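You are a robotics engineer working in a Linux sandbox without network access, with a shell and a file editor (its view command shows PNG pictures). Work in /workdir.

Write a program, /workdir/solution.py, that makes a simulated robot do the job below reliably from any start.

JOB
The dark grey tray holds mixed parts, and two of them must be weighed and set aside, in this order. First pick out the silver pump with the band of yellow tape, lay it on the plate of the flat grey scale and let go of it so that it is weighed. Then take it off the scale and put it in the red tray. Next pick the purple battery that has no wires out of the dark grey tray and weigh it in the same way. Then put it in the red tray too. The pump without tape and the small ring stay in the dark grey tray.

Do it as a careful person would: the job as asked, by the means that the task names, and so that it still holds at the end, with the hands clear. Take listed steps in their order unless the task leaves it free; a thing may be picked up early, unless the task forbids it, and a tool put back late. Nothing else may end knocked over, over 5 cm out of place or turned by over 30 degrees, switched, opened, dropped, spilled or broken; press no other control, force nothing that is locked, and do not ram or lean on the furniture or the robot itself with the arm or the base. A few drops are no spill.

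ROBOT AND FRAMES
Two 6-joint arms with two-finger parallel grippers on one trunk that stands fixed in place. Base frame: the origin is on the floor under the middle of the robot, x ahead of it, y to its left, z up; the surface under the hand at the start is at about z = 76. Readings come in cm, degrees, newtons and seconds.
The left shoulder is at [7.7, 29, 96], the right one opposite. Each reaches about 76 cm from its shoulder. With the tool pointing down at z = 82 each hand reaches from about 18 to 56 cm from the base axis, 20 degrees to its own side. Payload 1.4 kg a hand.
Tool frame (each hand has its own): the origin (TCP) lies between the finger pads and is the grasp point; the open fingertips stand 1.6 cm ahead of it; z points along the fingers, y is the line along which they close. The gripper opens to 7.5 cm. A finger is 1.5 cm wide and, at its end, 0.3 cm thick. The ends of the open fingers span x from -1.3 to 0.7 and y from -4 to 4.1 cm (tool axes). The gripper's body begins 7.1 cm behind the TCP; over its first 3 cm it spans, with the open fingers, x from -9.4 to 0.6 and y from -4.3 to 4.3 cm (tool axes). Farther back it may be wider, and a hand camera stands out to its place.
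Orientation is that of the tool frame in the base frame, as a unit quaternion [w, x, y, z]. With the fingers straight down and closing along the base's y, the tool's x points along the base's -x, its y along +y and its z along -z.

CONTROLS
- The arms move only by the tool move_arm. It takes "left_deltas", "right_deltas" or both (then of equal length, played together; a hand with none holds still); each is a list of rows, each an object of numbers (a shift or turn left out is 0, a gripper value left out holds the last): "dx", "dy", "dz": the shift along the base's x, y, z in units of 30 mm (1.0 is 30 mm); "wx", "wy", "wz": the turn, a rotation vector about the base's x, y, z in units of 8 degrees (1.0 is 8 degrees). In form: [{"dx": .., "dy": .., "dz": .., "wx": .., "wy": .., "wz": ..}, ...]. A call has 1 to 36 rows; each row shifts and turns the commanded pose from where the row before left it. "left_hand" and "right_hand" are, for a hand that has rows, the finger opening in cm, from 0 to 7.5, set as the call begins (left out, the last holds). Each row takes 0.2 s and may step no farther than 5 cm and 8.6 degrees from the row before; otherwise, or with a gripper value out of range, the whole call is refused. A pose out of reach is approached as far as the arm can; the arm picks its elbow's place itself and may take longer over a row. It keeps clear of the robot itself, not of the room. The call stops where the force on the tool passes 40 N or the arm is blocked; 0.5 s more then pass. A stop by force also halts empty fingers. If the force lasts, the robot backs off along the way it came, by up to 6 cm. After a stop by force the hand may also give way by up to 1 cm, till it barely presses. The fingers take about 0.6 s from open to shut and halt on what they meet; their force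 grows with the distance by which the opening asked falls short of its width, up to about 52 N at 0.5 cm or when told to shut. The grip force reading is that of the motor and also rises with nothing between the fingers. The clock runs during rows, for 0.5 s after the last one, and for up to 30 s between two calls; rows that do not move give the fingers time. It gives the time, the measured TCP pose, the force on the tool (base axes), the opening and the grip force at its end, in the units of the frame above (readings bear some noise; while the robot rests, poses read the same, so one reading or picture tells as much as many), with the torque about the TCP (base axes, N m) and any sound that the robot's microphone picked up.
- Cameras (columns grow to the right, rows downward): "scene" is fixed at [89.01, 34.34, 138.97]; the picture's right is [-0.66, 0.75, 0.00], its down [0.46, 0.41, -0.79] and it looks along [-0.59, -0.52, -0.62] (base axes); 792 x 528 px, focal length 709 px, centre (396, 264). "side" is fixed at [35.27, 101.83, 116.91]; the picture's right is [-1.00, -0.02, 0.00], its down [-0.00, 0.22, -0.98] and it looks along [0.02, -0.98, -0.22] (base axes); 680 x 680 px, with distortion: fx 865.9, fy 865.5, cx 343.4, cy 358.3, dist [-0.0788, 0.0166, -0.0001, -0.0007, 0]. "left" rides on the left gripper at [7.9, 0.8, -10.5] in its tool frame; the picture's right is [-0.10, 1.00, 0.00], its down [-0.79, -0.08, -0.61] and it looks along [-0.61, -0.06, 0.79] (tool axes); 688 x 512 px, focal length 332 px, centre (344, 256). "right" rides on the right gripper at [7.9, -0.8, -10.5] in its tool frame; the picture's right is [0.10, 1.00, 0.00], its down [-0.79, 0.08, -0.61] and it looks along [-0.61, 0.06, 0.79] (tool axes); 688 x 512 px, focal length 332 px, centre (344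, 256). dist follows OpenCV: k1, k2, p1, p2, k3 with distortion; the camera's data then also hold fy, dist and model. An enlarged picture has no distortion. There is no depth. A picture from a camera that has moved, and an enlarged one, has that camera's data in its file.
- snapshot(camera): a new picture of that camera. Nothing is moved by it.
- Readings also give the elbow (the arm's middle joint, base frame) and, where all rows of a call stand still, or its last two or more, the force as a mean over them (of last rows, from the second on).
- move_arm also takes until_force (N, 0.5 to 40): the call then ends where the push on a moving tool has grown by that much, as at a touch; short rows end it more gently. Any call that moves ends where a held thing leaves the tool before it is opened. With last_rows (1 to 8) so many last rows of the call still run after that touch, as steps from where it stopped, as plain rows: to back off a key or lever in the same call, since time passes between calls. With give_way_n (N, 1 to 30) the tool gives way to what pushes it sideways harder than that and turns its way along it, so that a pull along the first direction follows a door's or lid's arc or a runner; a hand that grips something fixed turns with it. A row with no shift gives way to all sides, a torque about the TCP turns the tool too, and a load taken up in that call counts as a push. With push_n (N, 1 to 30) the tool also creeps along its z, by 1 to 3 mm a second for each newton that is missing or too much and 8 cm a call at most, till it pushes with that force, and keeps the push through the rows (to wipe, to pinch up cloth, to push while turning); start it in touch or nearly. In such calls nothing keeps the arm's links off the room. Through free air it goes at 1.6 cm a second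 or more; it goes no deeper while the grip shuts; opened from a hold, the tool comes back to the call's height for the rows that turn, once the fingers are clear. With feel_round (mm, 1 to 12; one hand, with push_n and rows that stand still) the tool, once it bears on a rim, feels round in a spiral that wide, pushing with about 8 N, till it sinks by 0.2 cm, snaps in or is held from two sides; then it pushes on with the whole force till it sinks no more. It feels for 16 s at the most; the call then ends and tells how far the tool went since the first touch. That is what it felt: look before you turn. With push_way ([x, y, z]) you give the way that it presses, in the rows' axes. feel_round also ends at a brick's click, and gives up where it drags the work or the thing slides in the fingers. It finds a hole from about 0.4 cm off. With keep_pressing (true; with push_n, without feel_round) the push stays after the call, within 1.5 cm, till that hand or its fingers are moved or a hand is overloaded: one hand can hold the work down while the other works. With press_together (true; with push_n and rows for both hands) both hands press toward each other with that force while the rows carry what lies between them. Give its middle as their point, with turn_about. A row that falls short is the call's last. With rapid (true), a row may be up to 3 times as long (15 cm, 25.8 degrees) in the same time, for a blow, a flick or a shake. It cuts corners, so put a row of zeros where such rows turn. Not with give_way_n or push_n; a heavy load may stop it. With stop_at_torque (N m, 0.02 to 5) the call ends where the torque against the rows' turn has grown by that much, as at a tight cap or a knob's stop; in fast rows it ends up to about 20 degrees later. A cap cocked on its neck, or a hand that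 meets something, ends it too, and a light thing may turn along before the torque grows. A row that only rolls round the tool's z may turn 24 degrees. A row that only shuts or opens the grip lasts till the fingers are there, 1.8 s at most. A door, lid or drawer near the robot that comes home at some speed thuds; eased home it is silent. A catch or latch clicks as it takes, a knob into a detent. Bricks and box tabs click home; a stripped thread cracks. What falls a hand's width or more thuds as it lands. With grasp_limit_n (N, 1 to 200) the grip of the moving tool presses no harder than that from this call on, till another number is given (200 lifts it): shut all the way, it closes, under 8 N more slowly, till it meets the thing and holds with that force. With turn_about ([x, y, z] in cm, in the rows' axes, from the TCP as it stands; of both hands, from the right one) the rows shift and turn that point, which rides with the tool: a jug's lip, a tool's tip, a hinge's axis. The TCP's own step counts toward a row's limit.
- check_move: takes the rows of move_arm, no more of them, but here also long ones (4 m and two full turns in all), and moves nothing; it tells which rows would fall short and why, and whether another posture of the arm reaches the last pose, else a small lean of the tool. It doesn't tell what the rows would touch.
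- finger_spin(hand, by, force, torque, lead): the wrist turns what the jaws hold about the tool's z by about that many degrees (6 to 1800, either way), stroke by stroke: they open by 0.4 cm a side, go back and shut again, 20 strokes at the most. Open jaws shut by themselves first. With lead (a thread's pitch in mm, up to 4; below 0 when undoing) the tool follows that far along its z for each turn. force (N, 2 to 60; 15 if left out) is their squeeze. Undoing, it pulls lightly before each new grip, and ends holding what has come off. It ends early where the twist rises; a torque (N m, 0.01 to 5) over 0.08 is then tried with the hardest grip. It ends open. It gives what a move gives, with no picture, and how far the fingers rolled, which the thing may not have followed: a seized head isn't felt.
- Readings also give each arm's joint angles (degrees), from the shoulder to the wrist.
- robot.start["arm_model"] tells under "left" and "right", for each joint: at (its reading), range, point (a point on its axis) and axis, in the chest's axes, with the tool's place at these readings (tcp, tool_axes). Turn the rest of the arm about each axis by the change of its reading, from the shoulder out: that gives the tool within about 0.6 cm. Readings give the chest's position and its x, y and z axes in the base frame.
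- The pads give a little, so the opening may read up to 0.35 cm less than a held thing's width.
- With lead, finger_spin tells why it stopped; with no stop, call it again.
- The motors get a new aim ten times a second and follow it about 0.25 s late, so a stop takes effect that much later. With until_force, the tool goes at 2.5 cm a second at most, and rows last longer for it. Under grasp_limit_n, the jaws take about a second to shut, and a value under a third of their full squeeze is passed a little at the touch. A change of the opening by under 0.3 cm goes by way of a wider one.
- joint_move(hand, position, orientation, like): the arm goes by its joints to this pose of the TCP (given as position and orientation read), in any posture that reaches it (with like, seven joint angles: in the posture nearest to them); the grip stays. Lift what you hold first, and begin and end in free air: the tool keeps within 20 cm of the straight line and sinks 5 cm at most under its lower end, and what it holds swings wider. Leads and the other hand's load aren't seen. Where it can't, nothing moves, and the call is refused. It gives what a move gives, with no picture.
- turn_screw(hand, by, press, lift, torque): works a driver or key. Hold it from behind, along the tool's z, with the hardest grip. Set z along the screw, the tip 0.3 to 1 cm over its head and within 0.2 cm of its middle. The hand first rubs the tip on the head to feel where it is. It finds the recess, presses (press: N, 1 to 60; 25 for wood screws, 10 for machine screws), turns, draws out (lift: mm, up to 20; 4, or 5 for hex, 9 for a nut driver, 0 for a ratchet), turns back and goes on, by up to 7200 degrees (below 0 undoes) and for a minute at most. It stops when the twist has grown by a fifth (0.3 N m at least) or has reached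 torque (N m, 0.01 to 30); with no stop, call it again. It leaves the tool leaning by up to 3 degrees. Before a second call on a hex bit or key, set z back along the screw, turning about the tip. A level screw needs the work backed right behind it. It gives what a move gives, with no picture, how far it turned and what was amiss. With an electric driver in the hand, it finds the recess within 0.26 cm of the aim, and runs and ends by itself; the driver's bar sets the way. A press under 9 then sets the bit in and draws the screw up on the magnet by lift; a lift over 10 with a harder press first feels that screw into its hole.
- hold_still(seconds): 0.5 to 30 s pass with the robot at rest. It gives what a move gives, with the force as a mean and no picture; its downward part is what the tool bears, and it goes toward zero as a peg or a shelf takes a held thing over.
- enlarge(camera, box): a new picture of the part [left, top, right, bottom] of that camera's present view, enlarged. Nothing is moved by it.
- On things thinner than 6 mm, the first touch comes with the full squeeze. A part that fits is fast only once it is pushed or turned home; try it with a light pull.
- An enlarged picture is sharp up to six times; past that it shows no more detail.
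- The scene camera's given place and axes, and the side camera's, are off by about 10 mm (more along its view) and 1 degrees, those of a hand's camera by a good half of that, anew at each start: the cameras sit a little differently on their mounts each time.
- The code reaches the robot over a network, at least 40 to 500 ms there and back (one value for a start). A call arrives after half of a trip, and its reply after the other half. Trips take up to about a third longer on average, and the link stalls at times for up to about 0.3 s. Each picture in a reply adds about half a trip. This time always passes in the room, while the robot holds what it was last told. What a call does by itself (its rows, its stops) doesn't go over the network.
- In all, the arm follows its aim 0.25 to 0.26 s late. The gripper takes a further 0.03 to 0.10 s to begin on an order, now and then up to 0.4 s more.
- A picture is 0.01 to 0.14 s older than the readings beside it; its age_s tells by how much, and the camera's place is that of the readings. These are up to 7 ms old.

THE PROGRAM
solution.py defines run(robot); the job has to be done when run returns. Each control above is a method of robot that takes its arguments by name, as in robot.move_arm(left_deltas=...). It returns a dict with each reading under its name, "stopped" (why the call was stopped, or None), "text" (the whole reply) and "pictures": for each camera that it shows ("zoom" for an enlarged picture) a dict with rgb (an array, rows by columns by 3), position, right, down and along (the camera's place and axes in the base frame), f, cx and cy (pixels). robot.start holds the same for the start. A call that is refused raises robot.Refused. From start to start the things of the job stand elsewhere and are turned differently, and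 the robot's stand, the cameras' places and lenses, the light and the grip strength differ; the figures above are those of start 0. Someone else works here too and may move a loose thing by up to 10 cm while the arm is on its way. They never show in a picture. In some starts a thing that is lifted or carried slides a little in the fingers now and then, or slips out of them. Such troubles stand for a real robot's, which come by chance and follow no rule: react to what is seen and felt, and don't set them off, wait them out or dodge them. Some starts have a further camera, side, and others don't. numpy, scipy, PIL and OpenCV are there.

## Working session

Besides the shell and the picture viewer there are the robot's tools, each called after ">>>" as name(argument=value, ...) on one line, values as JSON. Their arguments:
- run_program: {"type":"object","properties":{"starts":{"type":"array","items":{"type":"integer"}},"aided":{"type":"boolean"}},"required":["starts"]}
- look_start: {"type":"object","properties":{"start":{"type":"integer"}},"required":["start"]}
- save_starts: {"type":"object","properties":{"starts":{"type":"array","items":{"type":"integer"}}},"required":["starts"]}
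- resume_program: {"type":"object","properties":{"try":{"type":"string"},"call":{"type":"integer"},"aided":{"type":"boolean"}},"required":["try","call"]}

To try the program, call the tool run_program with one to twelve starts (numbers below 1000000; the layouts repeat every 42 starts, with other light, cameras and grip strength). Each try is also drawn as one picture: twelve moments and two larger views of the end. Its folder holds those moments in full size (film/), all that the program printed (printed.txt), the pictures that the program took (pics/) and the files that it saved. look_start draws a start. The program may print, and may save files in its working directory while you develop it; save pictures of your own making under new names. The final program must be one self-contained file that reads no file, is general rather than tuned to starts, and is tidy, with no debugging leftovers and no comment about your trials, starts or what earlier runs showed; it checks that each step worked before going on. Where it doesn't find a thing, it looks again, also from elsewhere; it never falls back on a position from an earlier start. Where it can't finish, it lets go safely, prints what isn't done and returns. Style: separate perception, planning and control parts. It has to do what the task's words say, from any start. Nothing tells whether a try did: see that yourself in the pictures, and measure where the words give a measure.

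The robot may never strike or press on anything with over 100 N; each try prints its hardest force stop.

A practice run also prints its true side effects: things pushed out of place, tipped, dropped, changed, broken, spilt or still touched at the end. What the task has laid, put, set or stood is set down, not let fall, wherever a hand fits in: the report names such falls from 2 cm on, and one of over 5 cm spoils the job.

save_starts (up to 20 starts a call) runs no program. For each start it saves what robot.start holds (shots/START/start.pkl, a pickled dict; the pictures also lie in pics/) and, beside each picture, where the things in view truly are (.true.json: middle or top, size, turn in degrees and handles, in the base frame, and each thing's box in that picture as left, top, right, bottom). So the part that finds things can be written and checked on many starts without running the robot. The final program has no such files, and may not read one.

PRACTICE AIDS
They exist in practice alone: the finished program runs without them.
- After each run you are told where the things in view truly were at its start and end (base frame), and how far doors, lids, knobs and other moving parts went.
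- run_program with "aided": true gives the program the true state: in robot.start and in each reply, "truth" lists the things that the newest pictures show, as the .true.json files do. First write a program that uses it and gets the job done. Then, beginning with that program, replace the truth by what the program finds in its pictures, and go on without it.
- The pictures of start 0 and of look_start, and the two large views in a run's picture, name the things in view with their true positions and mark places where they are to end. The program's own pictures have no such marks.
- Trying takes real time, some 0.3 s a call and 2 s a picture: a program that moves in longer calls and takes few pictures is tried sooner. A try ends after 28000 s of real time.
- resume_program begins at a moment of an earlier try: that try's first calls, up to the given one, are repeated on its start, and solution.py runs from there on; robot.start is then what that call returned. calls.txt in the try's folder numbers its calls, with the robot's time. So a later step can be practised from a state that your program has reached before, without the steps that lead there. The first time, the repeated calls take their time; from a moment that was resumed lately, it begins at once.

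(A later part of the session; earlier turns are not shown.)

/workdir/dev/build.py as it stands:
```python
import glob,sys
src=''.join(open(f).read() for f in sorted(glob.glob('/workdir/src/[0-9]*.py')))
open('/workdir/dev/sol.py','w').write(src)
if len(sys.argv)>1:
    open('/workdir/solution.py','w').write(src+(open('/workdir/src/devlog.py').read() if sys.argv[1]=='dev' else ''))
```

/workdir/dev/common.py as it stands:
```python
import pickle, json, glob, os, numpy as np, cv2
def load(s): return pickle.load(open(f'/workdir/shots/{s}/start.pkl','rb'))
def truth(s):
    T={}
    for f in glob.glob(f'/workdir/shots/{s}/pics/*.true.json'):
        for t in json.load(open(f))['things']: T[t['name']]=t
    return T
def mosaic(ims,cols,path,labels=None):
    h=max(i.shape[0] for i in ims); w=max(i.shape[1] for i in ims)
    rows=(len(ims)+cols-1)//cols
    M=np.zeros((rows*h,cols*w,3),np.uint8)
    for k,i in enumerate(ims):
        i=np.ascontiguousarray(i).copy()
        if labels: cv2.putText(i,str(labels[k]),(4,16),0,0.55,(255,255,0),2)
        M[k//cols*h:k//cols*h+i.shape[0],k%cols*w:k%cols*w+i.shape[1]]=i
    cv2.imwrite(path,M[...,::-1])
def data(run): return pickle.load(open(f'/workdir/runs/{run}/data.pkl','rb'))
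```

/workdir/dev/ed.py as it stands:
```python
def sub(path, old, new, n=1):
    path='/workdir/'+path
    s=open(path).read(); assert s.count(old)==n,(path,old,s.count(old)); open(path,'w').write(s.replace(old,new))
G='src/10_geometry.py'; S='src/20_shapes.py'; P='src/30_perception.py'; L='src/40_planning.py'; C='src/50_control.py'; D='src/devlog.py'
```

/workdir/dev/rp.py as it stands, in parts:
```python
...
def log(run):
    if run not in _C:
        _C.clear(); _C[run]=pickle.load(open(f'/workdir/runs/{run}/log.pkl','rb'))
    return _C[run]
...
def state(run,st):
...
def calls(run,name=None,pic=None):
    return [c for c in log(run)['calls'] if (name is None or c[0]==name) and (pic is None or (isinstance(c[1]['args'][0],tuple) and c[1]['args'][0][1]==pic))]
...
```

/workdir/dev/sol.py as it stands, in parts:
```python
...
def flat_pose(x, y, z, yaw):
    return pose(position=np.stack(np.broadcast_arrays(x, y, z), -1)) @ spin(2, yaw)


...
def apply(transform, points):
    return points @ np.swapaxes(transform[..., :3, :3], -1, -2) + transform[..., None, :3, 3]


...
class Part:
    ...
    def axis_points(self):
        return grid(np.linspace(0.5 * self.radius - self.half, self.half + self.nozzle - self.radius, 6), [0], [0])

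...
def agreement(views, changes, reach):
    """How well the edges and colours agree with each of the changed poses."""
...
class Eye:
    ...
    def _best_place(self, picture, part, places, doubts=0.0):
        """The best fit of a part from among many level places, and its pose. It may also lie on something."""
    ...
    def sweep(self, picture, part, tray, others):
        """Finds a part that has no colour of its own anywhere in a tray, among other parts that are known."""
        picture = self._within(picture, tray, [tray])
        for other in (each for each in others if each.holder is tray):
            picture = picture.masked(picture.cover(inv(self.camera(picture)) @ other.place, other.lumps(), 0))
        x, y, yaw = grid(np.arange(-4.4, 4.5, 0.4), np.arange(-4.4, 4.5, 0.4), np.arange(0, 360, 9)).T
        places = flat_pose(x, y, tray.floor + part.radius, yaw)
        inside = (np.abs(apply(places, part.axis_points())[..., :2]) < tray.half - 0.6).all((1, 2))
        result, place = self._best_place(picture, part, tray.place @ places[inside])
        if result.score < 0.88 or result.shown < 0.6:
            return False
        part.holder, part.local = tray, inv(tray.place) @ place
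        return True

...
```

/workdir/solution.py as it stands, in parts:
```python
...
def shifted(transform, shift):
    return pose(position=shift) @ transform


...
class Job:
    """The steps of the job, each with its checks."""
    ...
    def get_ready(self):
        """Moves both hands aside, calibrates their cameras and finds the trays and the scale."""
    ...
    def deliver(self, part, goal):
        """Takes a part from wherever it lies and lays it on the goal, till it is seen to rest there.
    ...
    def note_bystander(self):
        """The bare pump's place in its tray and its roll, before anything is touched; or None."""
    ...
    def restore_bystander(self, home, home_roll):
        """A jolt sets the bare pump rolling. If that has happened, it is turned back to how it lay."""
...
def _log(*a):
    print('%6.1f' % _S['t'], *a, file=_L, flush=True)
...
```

```bash
cd /workdir/dev; grep -l " sweep " ../runs/*/log.txt | wc -l; cat > /tmp/sw.py <<'E'
from rp import *
import glob,sys,os
F=[]
_f=sol.fit
def f(views,*a,**k):
    r=_f(views,*a,**k); F.append((r,views)); return r
sol.fit=f
out=[]
for p in sorted(glob.glob('/workdir/runs/0[34]*/log.pkl')):
    run=p.split('/')[3]
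    if ' sweep ' not in open(p.replace('log.pkl','log.txt')).read(): continue
    cs=calls(run,'sweep')
    cs=cs if len(cs)<5 else cs[:2]+cs[2::max(1,len(cs)//4)]
    for n,c in enumerate(cs):
        e,a=state(run,c[1]); F.clear()
        first=a[1].holder is None
        ok=e.sweep(*a)
        s=[(r.score,float(agreement(v,r.change,3)),float(agreement(v,r.change,2))) for r,v in F[:2]]
        print(run,a[0].k,'first' if first else '     ',ok,a[1].local[:2,3],'%.0f'%np.degrees(np.arctan2(a[1].local[1,0],a[1].local[0,0])),np.array(s[0]),np.array(s[0])-np.array(s[1]),flush=True)
E
PYTHONPATH=.:$PYTHONPATH timeout 550 python3 /tmp/sw.py
```

```text
49
030_start126 9 first True [-2.01  2.59] -0 [1.1  1.35 1.27] [0.25 0.23 0.24]
030_start126 110       True [-2.01  2.57] -1 [1.12 1.38 1.29] [0.22 0.23 0.23]
030_start129 9 first True [-2.    2.56] -1 [1.11 1.35 1.27] [0.09 0.09 0.1 ]
030_start129 101       True [-1.99  0.25] -1 [1.22 1.42 1.35] [0.18 0.19 0.19]
030_start129 102       True [-1.99  0.28] -0 [1.17 1.42 1.34] [0.2  0.19 0.2 ]
030_start129 118       True [-1.78 -0.5 ] -1 [1.17 1.41 1.33] [0.18 0.19 0.19]
030_start129 131       True [-1.58  0.79] -2 [1.22 1.44 1.37] [0.18 0.18 0.18]
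030_start129 144       True [-1.93  0.79] -1 [1.22 1.45 1.37] [0.13 0.15 0.15]
030_start129 157       True [-1.91  0.64] -1 [1.09 1.37 1.27] [0.08 0.13 0.11]
030_start130 9 first True [-2.02  2.58] -1 [1.21 1.43 1.35] [0.25 0.24 0.25]
030_start130 91       True [-2.06  0.  ] 0 [1.25 1.45 1.39] [0.24 0.23 0.24]
030_start130 92       True [-2.08 -0.01] 0 [1.28 1.47 1.41] [0.26 0.25 0.25]
030_start130 118       True [-2.07  0.07] -1 [1.26 1.46 1.39] [0.13 0.13 0.14]
030_start130 143       True [-2.1  -0.04] 0 [1.28 1.48 1.41] [0.22 0.21 0.22]
030_start135 8 first True [-2.05  2.56] 0 [1.16 1.47 1.37] [0.23 0.29 0.29]
030_start136 8 first True [-2.03  2.64] 1 [1.24 1.41 1.35] [0.37 0.28 0.32]
030_start136 98       True [-2.04  0.44] 4 [1.18 1.43 1.34] [0.17 0.16 0.17]
030_start136 99       True [-2.05  0.42] 3 [1.16 1.41 1.32] [0.19 0.18 0.19]
030_start136 112       True [-1.65  0.55] 0 [1.17 1.42 1.33] [0.37 0.38 0.39]
030_start136 125       True [-1.98  0.73] 1 [1.19 1.42 1.34] [0.23 0.19 0.21]
030_start136 138       True [-1.59  0.5 ] 1 [1.16 1.41 1.32] [0.29 0.27 0.28]
030_start148 8 first True [-2.04  2.56] -1 [1.18 1.41 1.33] [0.26 0.27 0.27]
031_start212 8 first True [-2.03  2.59] -0 [1.17 1.4  1.33] [0.23 0.24 0.24]
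031_start212 77       True [-2.02  2.63] 0 [1.1  1.36 1.27] [0.25 0.24 0.24]
031_start213 9 first True [-2.01  2.55] -1 [1.1  1.36 1.28] [0.13 0.12 0.13]
031_start213 70       True [-2.01  2.58] -1 [1.17 1.39 1.32] [0.18 0.17 0.18]
031_start215 10 first True [-2.05  2.57] -1 [1.13 1.39 1.3 ] [0.13 0.16 0.16]
031_start215 71       True [-2.05  2.58] -1 [1.1  1.34 1.27] [0.15 0.16 0.16]
031_start216 8 first True [-2.04  2.56] -1 [1.22 1.45 1.38] [0.25 0.25 0.25]
031_start216 71       True [-2.04  2.6 ] -1 [1.06 1.33 1.23] [0.23 0.24 0.23]
031_start217 8 first True [-2.08  2.54] -1 [1.16 1.41 1.32] [0.24 0.24 0.24]
031_start217 67       True [-2.08  2.56] -1 [1.18 1.42 1.33] [0.22 0.21 0.21]
031_start219 8 first True [-2.03  2.54] 0 [1.12 1.43 1.33] [0.23 0.27 0.26]
031_start219 68       True [-2.03  2.52] 1 [1.06 1.31 1.22] [0.27 0.26 0.27]
031_start222 8 first True [-2.05  2.54] -1 [1.18 1.4  1.32] [0.31 0.27 0.27]
031_start222 71       True [-2.05  2.56] -1 [1.16 1.38 1.3 ] [0.28 0.29 0.29]
031_start224 8 first True [-2.05  2.62] -0 [1.18 1.38 1.32] [0.26 0.21 0.24]
031_start224 71       True [-2.04  2.66] 1 [1.16 1.38 1.3 ] [0.29 0.21 0.25]
031_start226 9 first True [-2.06  2.56] -1 [1.22 1.46 1.38] [0.28 0.27 0.28]
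031_start226 74       True [-2.02  2.57] -1 [1.17 1.41 1.33] [0.4  0.34 0.38]
031_start229 9 first True [-2.02  2.55] -0 [1.09 1.37 1.27] [0.16 0.19 0.18]
031_start229 69       True [-2.02  2.58] 0 [1.16 1.43 1.34] [0.22 0.24 0.24]
031_start234 10 first True [-2.01  2.55] -1 [1.16 1.38 1.3 ] [0.19 0.18 0.18]
031_start234 69       True [-2.01  2.57] -1 [1.06 1.32 1.22] [0.19 0.18 0.18]
031_start239 9 first True [ 1.99 -2.58] 179 [1.17 1.4  1.32] [0.12 0.14 0.14]
031_start239 70       True [ 2.01 -2.57] 179 [1.16 1.4  1.33] [0.23 0.21 0.22]
032_start135 8 first True [-2.04  2.54] -1 [1.19 1.46 1.37] [0.26 0.28 0.28]
032_start135 85       True [-2.03  2.58] -1 [1.19 1.44 1.36] [0.22 0.23 0.23]
033_start255 8 first True [-2.1   2.54] -1 [1.16 1.39 1.32] [0.16 0.18 0.18]
033_start255 71       True [-2.08  2.56] -1 [1.16 1.4  1.32] [0.15 0.17 0.17]
033_start268 9 first True [-2.03  2.56] -0 [1.17 1.42 1.34] [0.23 0.24 0.24]
033_start268 75       True [-2.03  2.59] -0 [1.15 1.42 1.33] [0.36 0.35 0.37]
035_start116 11 first True [-2.05  2.56] -0 [1.01 1.31 1.19] [0.07 0.1  0.08]
035_start116 89       True [-1.99  0.25] -0 [1.01 1.32 1.21] [0.14 0.18 0.16]
035_start116 90       True [-2.02  0.42] -3 [0.98 1.26 1.15] [0.11 0.15 0.13]
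035_start116 103       True [-1.7  -0.05] 0 [1.   1.28 1.17] [0.08 0.15 0.13]
035_start116 115       True [-1.51  0.83] -3 [0.95 1.23 1.12] [0.09 0.14 0.12]
035_start116 129       True [-2.06  0.77] -5 [0.95 1.24 1.13] [0.11 0.13 0.12]
035_start158 10 first True [-2.05  2.6 ] -0 [1.03 1.3  1.2 ] [0.04 0.08 0.06]
035_start158 69       True [-2.06  2.56] -1 [1.03 1.3  1.21] [0.07 0.11 0.09]
035_start32 13 first True [-2.04  2.57] -0 [1.07 1.34 1.25] [0.09 0.12 0.11]
035_start32 72       True [-2.07  2.74] -4 [1.   1.28 1.18] [0.09 0.13 0.12]
035_start74 11 first True [-2.03  2.57] -1 [1.14 1.4  1.31] [0.14 0.16 0.15]
035_start74 91       True [-2.04  2.73] -4 [1.05 1.34 1.24] [0.12 0.18 0.16]
038_start1413 8 first True [-3.72 -4.03] -2 [1.17 1.41 1.33] [0.3  0.32 0.32]
038_start1413 9       True [-3.72 -4.03] -2 [1.16 1.39 1.31] [0.33 0.31 0.33]
038_start1413 21       True [-1.03 -0.39] 1 [1.15 1.39 1.31] [0.22 0.2  0.21]
038_start1413 45       True [-1.7  -0.04] -1 [1.14 1.4  1.32] [0.23 0.21 0.23]
038_start1413 66       True [-1.57  0.01] -0 [1.16 1.39 1.31] [0.24 0.23 0.24]
038_start1413 92       True [-1.6  -0.04] -0 [1.12 1.36 1.28] [0.21 0.13 0.16]
039_start1413 8 first True [-2.    2.57] -1 [1.14 1.34 1.27] [0.11 0.09 0.1 ]
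039_start1413 92       True [-1.34  1.28] -1 [0.98 1.25 1.15] [0.13 0.19 0.17]
039_start1413 95       True [-1.42  3.44] -4 [1.09 1.37 1.28] [0.19 0.22 0.22]
039_start1413 150       True [-1.97 -1.25] -1 [1.11 1.37 1.27] [0.13 0.12 0.12]
039_start1413 213       True [-1.82 -0.19] -2 [1.1  1.34 1.25] [0.23 0.23 0.23]
039_start1413 274       True [-1.71 -0.24] -1 [1.13 1.37 1.29] [0.33 0.35 0.35]
039_start1502 13 first True [-2.02  2.57] -0 [1.13 1.38 1.3 ] [0.07 0.11 0.1 ]
039_start1502 50       True [-2.02  2.6 ] -0 [1.14 1.38 1.3 ] [0.09 0.12 0.11]
039_start1502 53       True [-1.93  3.81] -4 [1.06 1.34 1.25] [0.05 0.04 0.05]
039_start1502 54       True [-1.93  3.87] -3 [1.11 1.37 1.29] [0.14 0.13 0.13]
039_start1502 59       True [-1.93  3.83] -4 [1.14 1.4  1.32] [0.12 0.14 0.13]
039_start1502 62       True [-1.94  3.97] -3 [1.07 1.34 1.26] [0.04 0.03 0.03]
039_start1502 63       True [-1.94  3.97] -4 [1.04 1.33 1.24] [0.05 0.08 0.08]
039_start2000 8 first True [-2.01  2.57] -1 [1.08 1.33 1.25] [0.1  0.11 0.12]
039_start2000 45       True [-2.01  2.57] -1 [1.06 1.33 1.23] [0.31 0.29 0.31]
039_start2000 48       True [-1.95  3.82] -8 [1.01 1.31 1.21] [0.08 0.18 0.16]
039_start2000 74       True [-2.1  -0.71] -3 [1.15 1.41 1.33] [0.18 0.19 0.19]
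039_start2000 104       True [-1.66  0.65] -1 [1.13 1.4  1.31] [0.16 0.18 0.18]
039_start2000 121       True [-1.73  0.03] -1 [1.15 1.43 1.34] [0.15 0.16 0.16]
039_start2011 8 first True [-2.    2.56] -1 [1.2  1.44 1.36] [0.19 0.2  0.2 ]
039_start2011 57       True [-2.04  2.58] -1 [1.01 1.28 1.18] [0.1  0.12 0.12]
039_start2011 60       True [-1.96  3.81] -7 [1.08 1.37 1.27] [0.16 0.16 0.16]
039_start2011 61       True [-1.95  3.79] -7 [1.04 1.34 1.24] [0.08 0.13 0.12]
039_start2011 66       True [-1.9   3.72] -3 [1.1  1.39 1.29] [0.15 0.19 0.18]
039_start2011 69       True [3.22 3.94] -176 [1.   1.29 1.19] [-0.03  0.05  0.03]
039_start2011 70       True [-1.93  3.99] -7 [0.98 1.33 1.21] [0.01 0.1  0.07]
040_start1413 8 first True [-2.    2.57] -1 [1.14 1.35 1.28] [0.07 0.08 0.08]
040_start1413 46       True [-2.03  2.59] -0 [1.07 1.33 1.24] [0.14 0.16 0.16]
040_start1413 49       True [-1.94  3.64] -3 [1.04 1.33 1.23] [0.18 0.21 0.2 ]
040_start1413 50       True [-1.97  3.74] -5 [1.05 1.34 1.24] [0.16 0.15 0.16]
040_start1413 55       True [-1.94  3.63] -4 [1.01 1.3  1.2 ] [0.04 0.16 0.13]
040_start1413 58       True [-1.96  3.88] -6 [1.03 1.33 1.23] [0.12 0.22 0.2 ]
040_start1413 59       True [-1.96  3.88] -6 [1.04 1.32 1.22] [0.14 0.14 0.14]
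040_start2011 8 first True [-2.01  2.57] -1 [1.22 1.45 1.37] [0.24 0.22 0.23]
040_start2011 45       True [-2.03  2.58] -1 [1.1  1.38 1.29] [0.18 0.2  0.2 ]
040_start2011 48       True [-1.96  3.69] -4 [1.05 1.33 1.23] [0.05 0.11 0.1 ]
040_start2011 49       True [-1.95  3.7 ] -4 [1.1  1.39 1.3 ] [0.12 0.16 0.15]
040_start2011 54       True [-1.95  3.7 ] -3 [1.07 1.35 1.26] [0.16 0.18 0.18]
040_start2011 57       True [3.21 3.97] -177 [0.99 1.3  1.19] [-0.03  0.04  0.02]
040_start2011 58       True [3.22 4.07] 180 [1.02 1.32 1.22] [-0.03  0.06  0.04]
```

```bash
cd /workdir/dev; cat > /tmp/e.py <<'E'
from ed import *
sub(P,'''        inside = (np.abs(apply(places, part.axis_points())[..., :2]) < tray.half - 0.6).all((1, 2))
        result, place = self._best_place(picture, part, tray.place @ places[inside])
''','''        likely = (np.abs(apply(places, part.axis_points())[..., :2]) < tray.half - 0.6).all((1, 2))
        if part.holder is tray:  # it may have rolled or skewed since the last look, but not turned end for end
            likely &= places[:, :3, 0] @ part.local[:3, 0] > -0.2
        result, place = self._best_place(picture, part, tray.place @ places[likely])
''')
E
PYTHONPATH=.:$PYTHONPATH python3 /tmp/e.py; python3 build.py; cat > /tmp/sw2.py <<'E'
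from rp import *
for run,pics in (('040_start2011',(54,57,58)),('039_start2011',(66,69,70))):
  for pic in pics:
    c=calls(run,'sweep',pic)[0]; e,a=state(run,c[1])
    a[1].local=flat_pose(-2,2.57,1.5,0)
    print(run,pic,e.sweep(*a),a[1].local[:3,3],a[1].local[:2,0])
E
PYTHONPATH=.:$PYTHONPATH python3 /tmp/sw2.py; grep -E "PUSHED|ROLL|PLAN regrasp|SETBACK" ../runs/039_start1413/log.txt | cut -c1-200 | head -40
```

```text
040_start2011 54 True [-1.95  3.7   1.5 ] [ 1.   -0.06]
040_start2011 57 True [-1.94  3.91  1.5 ] [ 1.   -0.06]
040_start2011 58 True [-1.92  3.9   1.5 ] [ 1.   -0.07]
039_start2011 66 True [-1.9   3.72  1.5 ] [ 1.   -0.05]
039_start2011 69 True [-1.89  3.89  1.5 ] [ 1.   -0.08]
039_start2011 70 True [-1.93  3.99  1.5 ] [ 0.99 -0.12]
  42.0 ROLL -3.0 TRUE 0
 100.2 SETBACK stopped in row 7 (right hand): the held thing left the tool; the commanded pose is now the measured one
 156.0 SETBACK the fingers met something
 209.3 SETBACK it is not where it was
 387.5 SETBACK stopped in row 2 (left hand): the force on the tool passed its limit at 40 N (the readings are from after the stop); the commanded pose is now the measured one
 413.8 SETBACK the red tray is out of reach
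 599.9 PUSHED
 616.3 ROLL 90.0 TRUE 90
 616.3 PLAN regrasp -93.0 ('left', '[-0.61 -0.43 1.24 yaw0.0 roll15.0 pitch25.0]', '[-2.64 0.44 2.74 yaw-0.7 roll-18.0 pitch24.9]', '(-2.03 0.03 1.50 y-0.7 p-0.1)') 2.0s
 692.8 ROLL 108.0 TRUE 108
 692.8 PLAN regrasp -111.0 ('left', '[-0.30 -0.20 1.11 yaw-0.0 roll10.0 pitch15.0]', '[-2.32 0.88 2.60 yaw-0.7 roll-11.0 pitch14.9]', '(-2.03 0.66 1.50 y-0.7 p-0.1)') 2.1s
 763.2 ROLL 90.0 TRUE 90
 763.2 PLAN regrasp -93.0 ('left', '[-0.35 -0.34 1.26 yaw-0.0 roll15.0 pitch15.0]', '[-2.38 0.43 2.74 yaw-0.7 roll-18.0 pitch14.9]', '(-2.03 0.03 1.50 y-0.7 p-0.1)') 2.1s
 834.6 ROLL 90.0 TRUE 91
 834.6 PLAN regrasp -93.0 ('left', '[-0.35 -0.34 1.26 yaw-0.0 roll15.0 pitch15.0]', '[-2.38 0.43 2.74 yaw-0.7 roll-18.0 pitch14.9]', '(-2.03 0.03 1.50 y-0.7 p-0.1)') 1.9s
 905.2 ROLL 120.0 TRUE 120
 905.2 PLAN regrasp -123.0 ('left', '[-0.35 -0.34 1.26 yaw-0.0 roll15.0 pitch15.0]', '[-2.38 0.43 2.74 yaw-0.7 roll-18.0 pitch14.9]', '(-2.03 0.03 1.50 y-0.7 p-0.1)') 2.0s
 976.1 ROLL 84.0 TRUE 84
 976.1 PLAN regrasp -87.0 ('left', '[-0.33 -0.32 1.19 yaw-0.0 roll15.0 pitch15.0]', '[-2.35 0.92 2.70 yaw-0.7 roll-12.0 pitch14.9]', '(-2.03 0.66 1.50 y-0.7 p-0.1)') 1.9s
1041.5 ROLL 84.0 TRUE 85
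1041.5 PLAN regrasp -87.0 ('left', '[-0.33 -0.32 1.19 yaw-0.0 roll15.0 pitch15.0]', '[-2.35 0.92 2.70 yaw-0.7 roll-12.0 pitch14.9]', '(-2.03 0.66 1.50 y-0.7 p-0.1)') 1.8s
1110.5 ROLL 90.0 TRUE 90
1110.5 PLAN regrasp -93.0 ('left', '[-0.35 -0.34 1.26 yaw-0.0 roll15.0 pitch15.0]', '[-2.38 0.43 2.74 yaw-0.7 roll-18.0 pitch14.9]', '(-2.03 0.03 1.50 y-0.7 p-0.1)') 1.8s
1182.7 ROLL 120.0 TRUE 120
1182.7 PLAN regrasp -123.0 ('left', '[-0.35 -0.34 1.26 yaw-0.0 roll15.0 pitch15.0]', '[-2.38 0.43 2.74 yaw-0.7 roll-18.0 pitch14.9]', '(-2.03 0.03 1.50 y-0.7 p-0.1)') 2.0s
1252.6 ROLL 90.0 TRUE 90
1252.6 PLAN regrasp -93.0 ('left', '[-0.35 -0.34 1.26 yaw-0.0 roll15.0 pitch15.0]', '[-2.38 0.43 2.74 yaw-0.7 roll-18.0 pitch14.9]', '(-2.03 0.03 1.50 y-0.7 p-0.1)') 1.5s
1319.6 ROLL 60.0 TRUE 60
1319.6 PLAN regrasp -63.0 ('left', '[-0.35 -0.34 1.26 yaw-0.0 roll15.0 pitch15.0]', '[-2.38 0.43 2.74 yaw-0.7 roll-18.0 pitch14.9]', '(-2.03 0.03 1.50 y-0.7 p-0.1)') 1.9s
1387.9 ROLL 138.0 TRUE 139
1387.9 PLAN regrasp -141.0 ('left', '[-0.24 0.00 1.36 yaw-0.0 roll0.0 pitch10.0]', '[-2.27 0.52 2.77 yaw-0.7 roll-21.0 pitch9.9]', '(-2.03 0.03 1.50 y-0.7 p-0.1)') 1.4s
1454.9 ROLL 120.0 TRUE 120
1454.9 PLAN regrasp -123.0 ('left', '[-0.35 -0.34 1.26 yaw-0.0 roll15.0 pitch15.0]', '[-2.38 0.43 2.74 yaw-0.7 roll-18.0 pitch14.9]', '(-2.03 0.03 1.50 y-0.7 p-0.1)') 1.9s
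1526.4 ROLL 90.0 TRUE 90
1526.4 PLAN regrasp -93.0 ('left', '[-0.35 -0.34 1.26 yaw-0.0 roll15.0 pitch15.0]', '[-2.38 0.43 2.74 yaw-0.7 roll-18.0 pitch14.9]', '(-2.03 0.03 1.50 y-0.7 p-0.1)') 2.1s
1593.2 ROLL 60.0 TRUE 60
1593.2 PLAN regrasp -63.0 ('left', '[-0.35 -0.34 1.26 yaw-0.0 roll15.0 pitch15.0]', '[-2.38 0.43 2.74 yaw-0.7 roll-18.0 pitch14.9]', '(-2.03 0.03 1.50 y-0.7 p-0.1)') 2.2s
1662.3 ROLL -3.0 TRUE 0
1686.0 PUSHED
1702.1 ROLL -3.0 TRUE 0
```

```bash
cd /workdir/dev; cat > ../src/turntest.py <<'E'


# ---- development: turns the bare pump away and back, to test the turning ----
def _work(self):
    self.get_ready()
    home, roll = self.note_bystander()
    sc = self.scene
    for part in sc.parts:
        self.deliver(part, sc.target)
    self.open_steps = []
    way = 1 if int(self.robot.start['left_position'][0] * 100) % 2 else -1
    for k, target in enumerate((90 * way, 0)):
        _log('PUSHED target', target)
        try:
            self.restore_bystander(shifted(home, [0.5 * (1 - 2 * k), 0, 0]), roll + target)
        except Stuck as reason:
            print('Stuck', reason)
Job.work = _work
E
python3 build.py dev; cat ../src/turntest.py >> ../solution.py
```

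```text
(no output)
```

>>> run_program(starts=[1413,2000,2023], aided=true)

```text
start 1413: the program ran to its end; ended at 838 s after 679 calls; force stops 0; side effects: none; picture: runs/041_start1413/film.png
truly, at the start (base frame, cm): yellow-taped pump middle [50.0, 9.5, 77.5], turned -4.0 degrees; bench scale pan top [59.8, -5.0, 77.8], turned -90.0 degrees; reject tray middle [41.0, -30.3, 78.0], turned -131.0 degrees; bare battery cell middle [55.4, 11.9, 77.0], turned -89.0 degrees; bench scale tare button middle [49.4, -10.5, 77.9], slid to -0.0 (shut 0.0, open 0.2); bench scale middle [58.0, -5.0, 76.9], turned -90.0 degrees; tester vent valve middle [62.6, 46.3, 80.9], turned to 0.0 degrees (shut 0.0, open 90.0); tester run button middle [62.6, 51.7, 80.2], slid to -0.0 (shut 0.0, open 0.3); pump tray middle [50.0, 12.0, 78.0], turned -90.0 degrees; bare pump middle [49.4, 14.6, 77.5], turned 0.0 degrees; charger power switch middle [62.6, 25.0, 80.5], turned to 0.0 degrees (shut 0.0, open 90.0)
truly, at the end (base frame, cm): yellow-taped pump middle [38.7, -33.8, 77.5], turned -43.0 degrees; bench scale pan top [59.8, -5.0, 77.8], turned -90.0 degrees; reject tray middle [41.0, -30.3, 78.0], turned -131.0 degrees; bare battery cell middle [40.5, -26.7, 77.0], turned -25.0 degrees; tester vent valve middle [62.6, 46.3, 80.9], turned to 0.0 degrees (shut 0.0, open 90.0); bare pump middle [48.9, 13.3, 77.5], turned -1.0 degrees; tester run button middle [62.6, 51.7, 80.2], slid to -0.0 (shut 0.0, open 0.3); pump tray middle [50.0, 12.0, 78.0], turned -90.0 degrees; charger power switch middle [62.6, 25.0, 80.5], turned to 0.0 degrees (shut 0.0, open 90.0); spare bottle collar middle [55.6, 16.1, 77.1], turned -90.0 degrees; bench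 scale tare button middle [49.4, -10.5, 77.9], slid to -0.0 (shut 0.0, open 0.2)
truly, parts that move: bench scale tare button slides from 0 (shut) to 2 (open) mm: -0 at the start, -0 to -0 on the way, -0 at the end; tester vent valve turns from 0 (shut) to 90 (open) degrees: 0 at the start, 0 to 0 on the way, 0 at the end; tester run button slides from 0 (shut) to 3 (open) mm: -0 at the start, -0 to -0 on the way, -0 at the end; charger power switch turns from 0 (shut) to 90 (open) degrees: 0 at the start, 0 to 0 on the way, 0 at the end; charger contact slide slides from 0 (shut) to 16 (open) mm: 16 at the start, 16 to 16 on the way, 16 at the end

start 2000: the program ran to its end; ended at 2273 s after 1298 calls; force stops 0; side effects: none; picture: runs/041_start2000/film.png
truly, at the start (base frame, cm): yellow-taped pump middle [50.0, 4.5, 77.5], turned -4.0 degrees; bench scale pan top [59.8, -10.0, 77.8], turned -90.0 degrees; reject tray middle [37.3, -33.6, 78.0], turned -117.0 degrees; bare battery cell middle [55.4, 6.9, 77.0], turned -89.0 degrees; bench scale tare button middle [49.4, -15.5, 77.9], slid to -0.0 (shut 0.0, open 0.2); tester vent valve middle [62.6, 41.3, 80.9], turned to 0.0 degrees (shut 0.0, open 90.0); tester run button middle [62.6, 46.7, 80.2], slid to -0.0 (shut 0.0, open 0.3); bench scale middle [58.0, -10.0, 76.9], turned -90.0 degrees; pump tray middle [50.0, 7.0, 78.0], turned -90.0 degrees; bare pump middle [49.4, 9.6, 77.5], turned 0.0 degrees
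truly, at the end (base frame, cm): yellow-taped pump middle [37.5, -34.9, 77.5], turned -27.0 degrees; bench scale pan top [59.8, -10.0, 77.8], turned -90.0 degrees; reject tray middle [37.3, -33.6, 78.0], turned -117.0 degrees; bare battery cell middle [36.3, -30.3, 77.0], turned 152.0 degrees; tester vent valve middle [62.6, 41.3, 80.9], turned to 0.0 degrees (shut 0.0, open 90.0); bench scale tare button middle [49.4, -15.5, 77.9], slid to -0.0 (shut 0.0, open 0.2); tester run button middle [62.6, 46.7, 80.2], slid to -0.0 (shut 0.0, open 0.3); bare pump middle [49.3, 7.6, 77.5], turned -1.0 degrees; charger power switch middle [62.6, 20.0, 80.5], turned to 0.0 degrees (shut 0.0, open 90.0)
truly, parts that move: bench scale tare button slides from 0 (shut) to 2 (open) mm: -0 at the start, -0 to -0 on the way, -0 at the end; tester vent valve turns from 0 (shut) to 90 (open) degrees: 0 at the start, 0 to 0 on the way, 0 at the end; tester run button slides from 0 (shut) to 3 (open) mm: -0 at the start, -0 to -0 on the way, -0 at the end; charger power switch turns from 0 (shut) to 90 (open) degrees: 0 at the start, 0 to 0 on the way, 0 at the end; charger contact slide slides from 0 (shut) to 16 (open) mm: 16 at the start, 16 to 16 on the way, 16 at the end

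start 2023: the program ran to its end; ended at 1479 s after 1085 calls; force stops 0; side effects: pump was pushed out of place; picture: runs/041_start2023/film.png
truly, at the start (base frame, cm): yellow-taped pump middle [28.6, 35.0, 77.5], turned 41.0 degrees; bench scale pan top [45.8, 31.7, 77.8], turned -45.0 degrees; reject tray middle [41.6, 2.2, 78.0], turned -178.0 degrees; bare battery cell middle [30.8, 40.5, 77.0], turned -44.0 degrees; bare pump middle [24.6, 38.2, 77.5], turned 45.0 degrees; pump tray middle [26.9, 36.8, 78.0], turned -45.0 degrees; spare bottle collar middle [27.9, 43.6, 77.1], turned -45.0 degrees; charger power switch middle [26.6, 54.9, 80.5], turned to 0.0 degrees (shut 0.0, open 90.0); bench scale middle [44.5, 30.4, 76.9], turned -45.0 degrees; bench scale tare button middle [42.4, 20.4, 77.9], slid to -0.0 (shut 0.0, open 0.2); charger contact slide middle [25.0, 65.5, 81.4], slid to 1.6 (shut 0.0, open 1.6); black cell lead middle [48.5, 49.4, 76.3]; red cell lead middle [46.9, 52.9, 76.4]; laid-out set's battery cell middle [51.9, 46.9, 76.7], turned 135.0 degrees; black motor lead middle [47.4, 55.7, 76.9]; laid-out set's switch panel middle [44.9, 59.0, 76.4], turned 45.0 degrees
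truly, at the end (base frame, cm): yellow-taped pump middle [38.0, 1.9, 77.5], turned -89.0 degrees; bench scale pan top [45.8, 31.7, 77.8], turned -45.0 degrees; reject tray middle [41.6, 2.2, 78.0], turned -178.0 degrees; bare battery cell middle [42.6, 4.6, 77.0], turned -73.0 degrees; spare bottle collar middle [27.9, 43.5, 77.1], turned -45.0 degrees; pump tray middle [26.9, 36.7, 78.0], turned -45.0 degrees; bare pump middle [26.5, 35.9, 77.5], turned 44.0 degrees; charger power switch middle [26.6, 54.9, 80.5], turned to 0.0 degrees (shut 0.0, open 90.0); bench scale middle [44.5, 30.4, 76.9], turned -45.0 degrees; charger contact slide middle [25.0, 65.5, 81.4], slid to 1.6 (shut 0.0, open 1.6); red cell lead middle [46.9, 52.9, 76.4]; black cell lead middle [48.5, 49.4, 76.3]; bench scale tare button middle [42.4, 20.4, 77.9], slid to -0.0 (shut 0.0, open 0.2); black motor lead middle [47.4, 55.7, 76.9]; laid-out set's switch panel middle [44.9, 59.0, 76.4], turned 45.0 degrees; laid-out set's battery cell middle [51.9, 46.9, 76.7], turned 135.0 degrees
truly, parts that move: charger power switch turns from 0 (shut) to 90 (open) degrees: 0 at the start, 0 to 0 on the way, 0 at the end; bench scale tare button slides from 0 (shut) to 2 (open) mm: -0 at the start, -0 to -0 on the way, -0 at the end; charger contact slide slides from 0 (shut) to 16 (open) mm: 16 at the start, 16 to 16 on the way, 16 at the end
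Trying anew with the taped pump: stopped in row 7 (left hand): the held thing left the tool; the commanded pose is now the measured one
Trying anew with the bare pump: stopped in row 2 (left hand): the held thing left the tool; the commanded pose is now the measured one
Stuck the bare pump could not be turned back to how it lay
```

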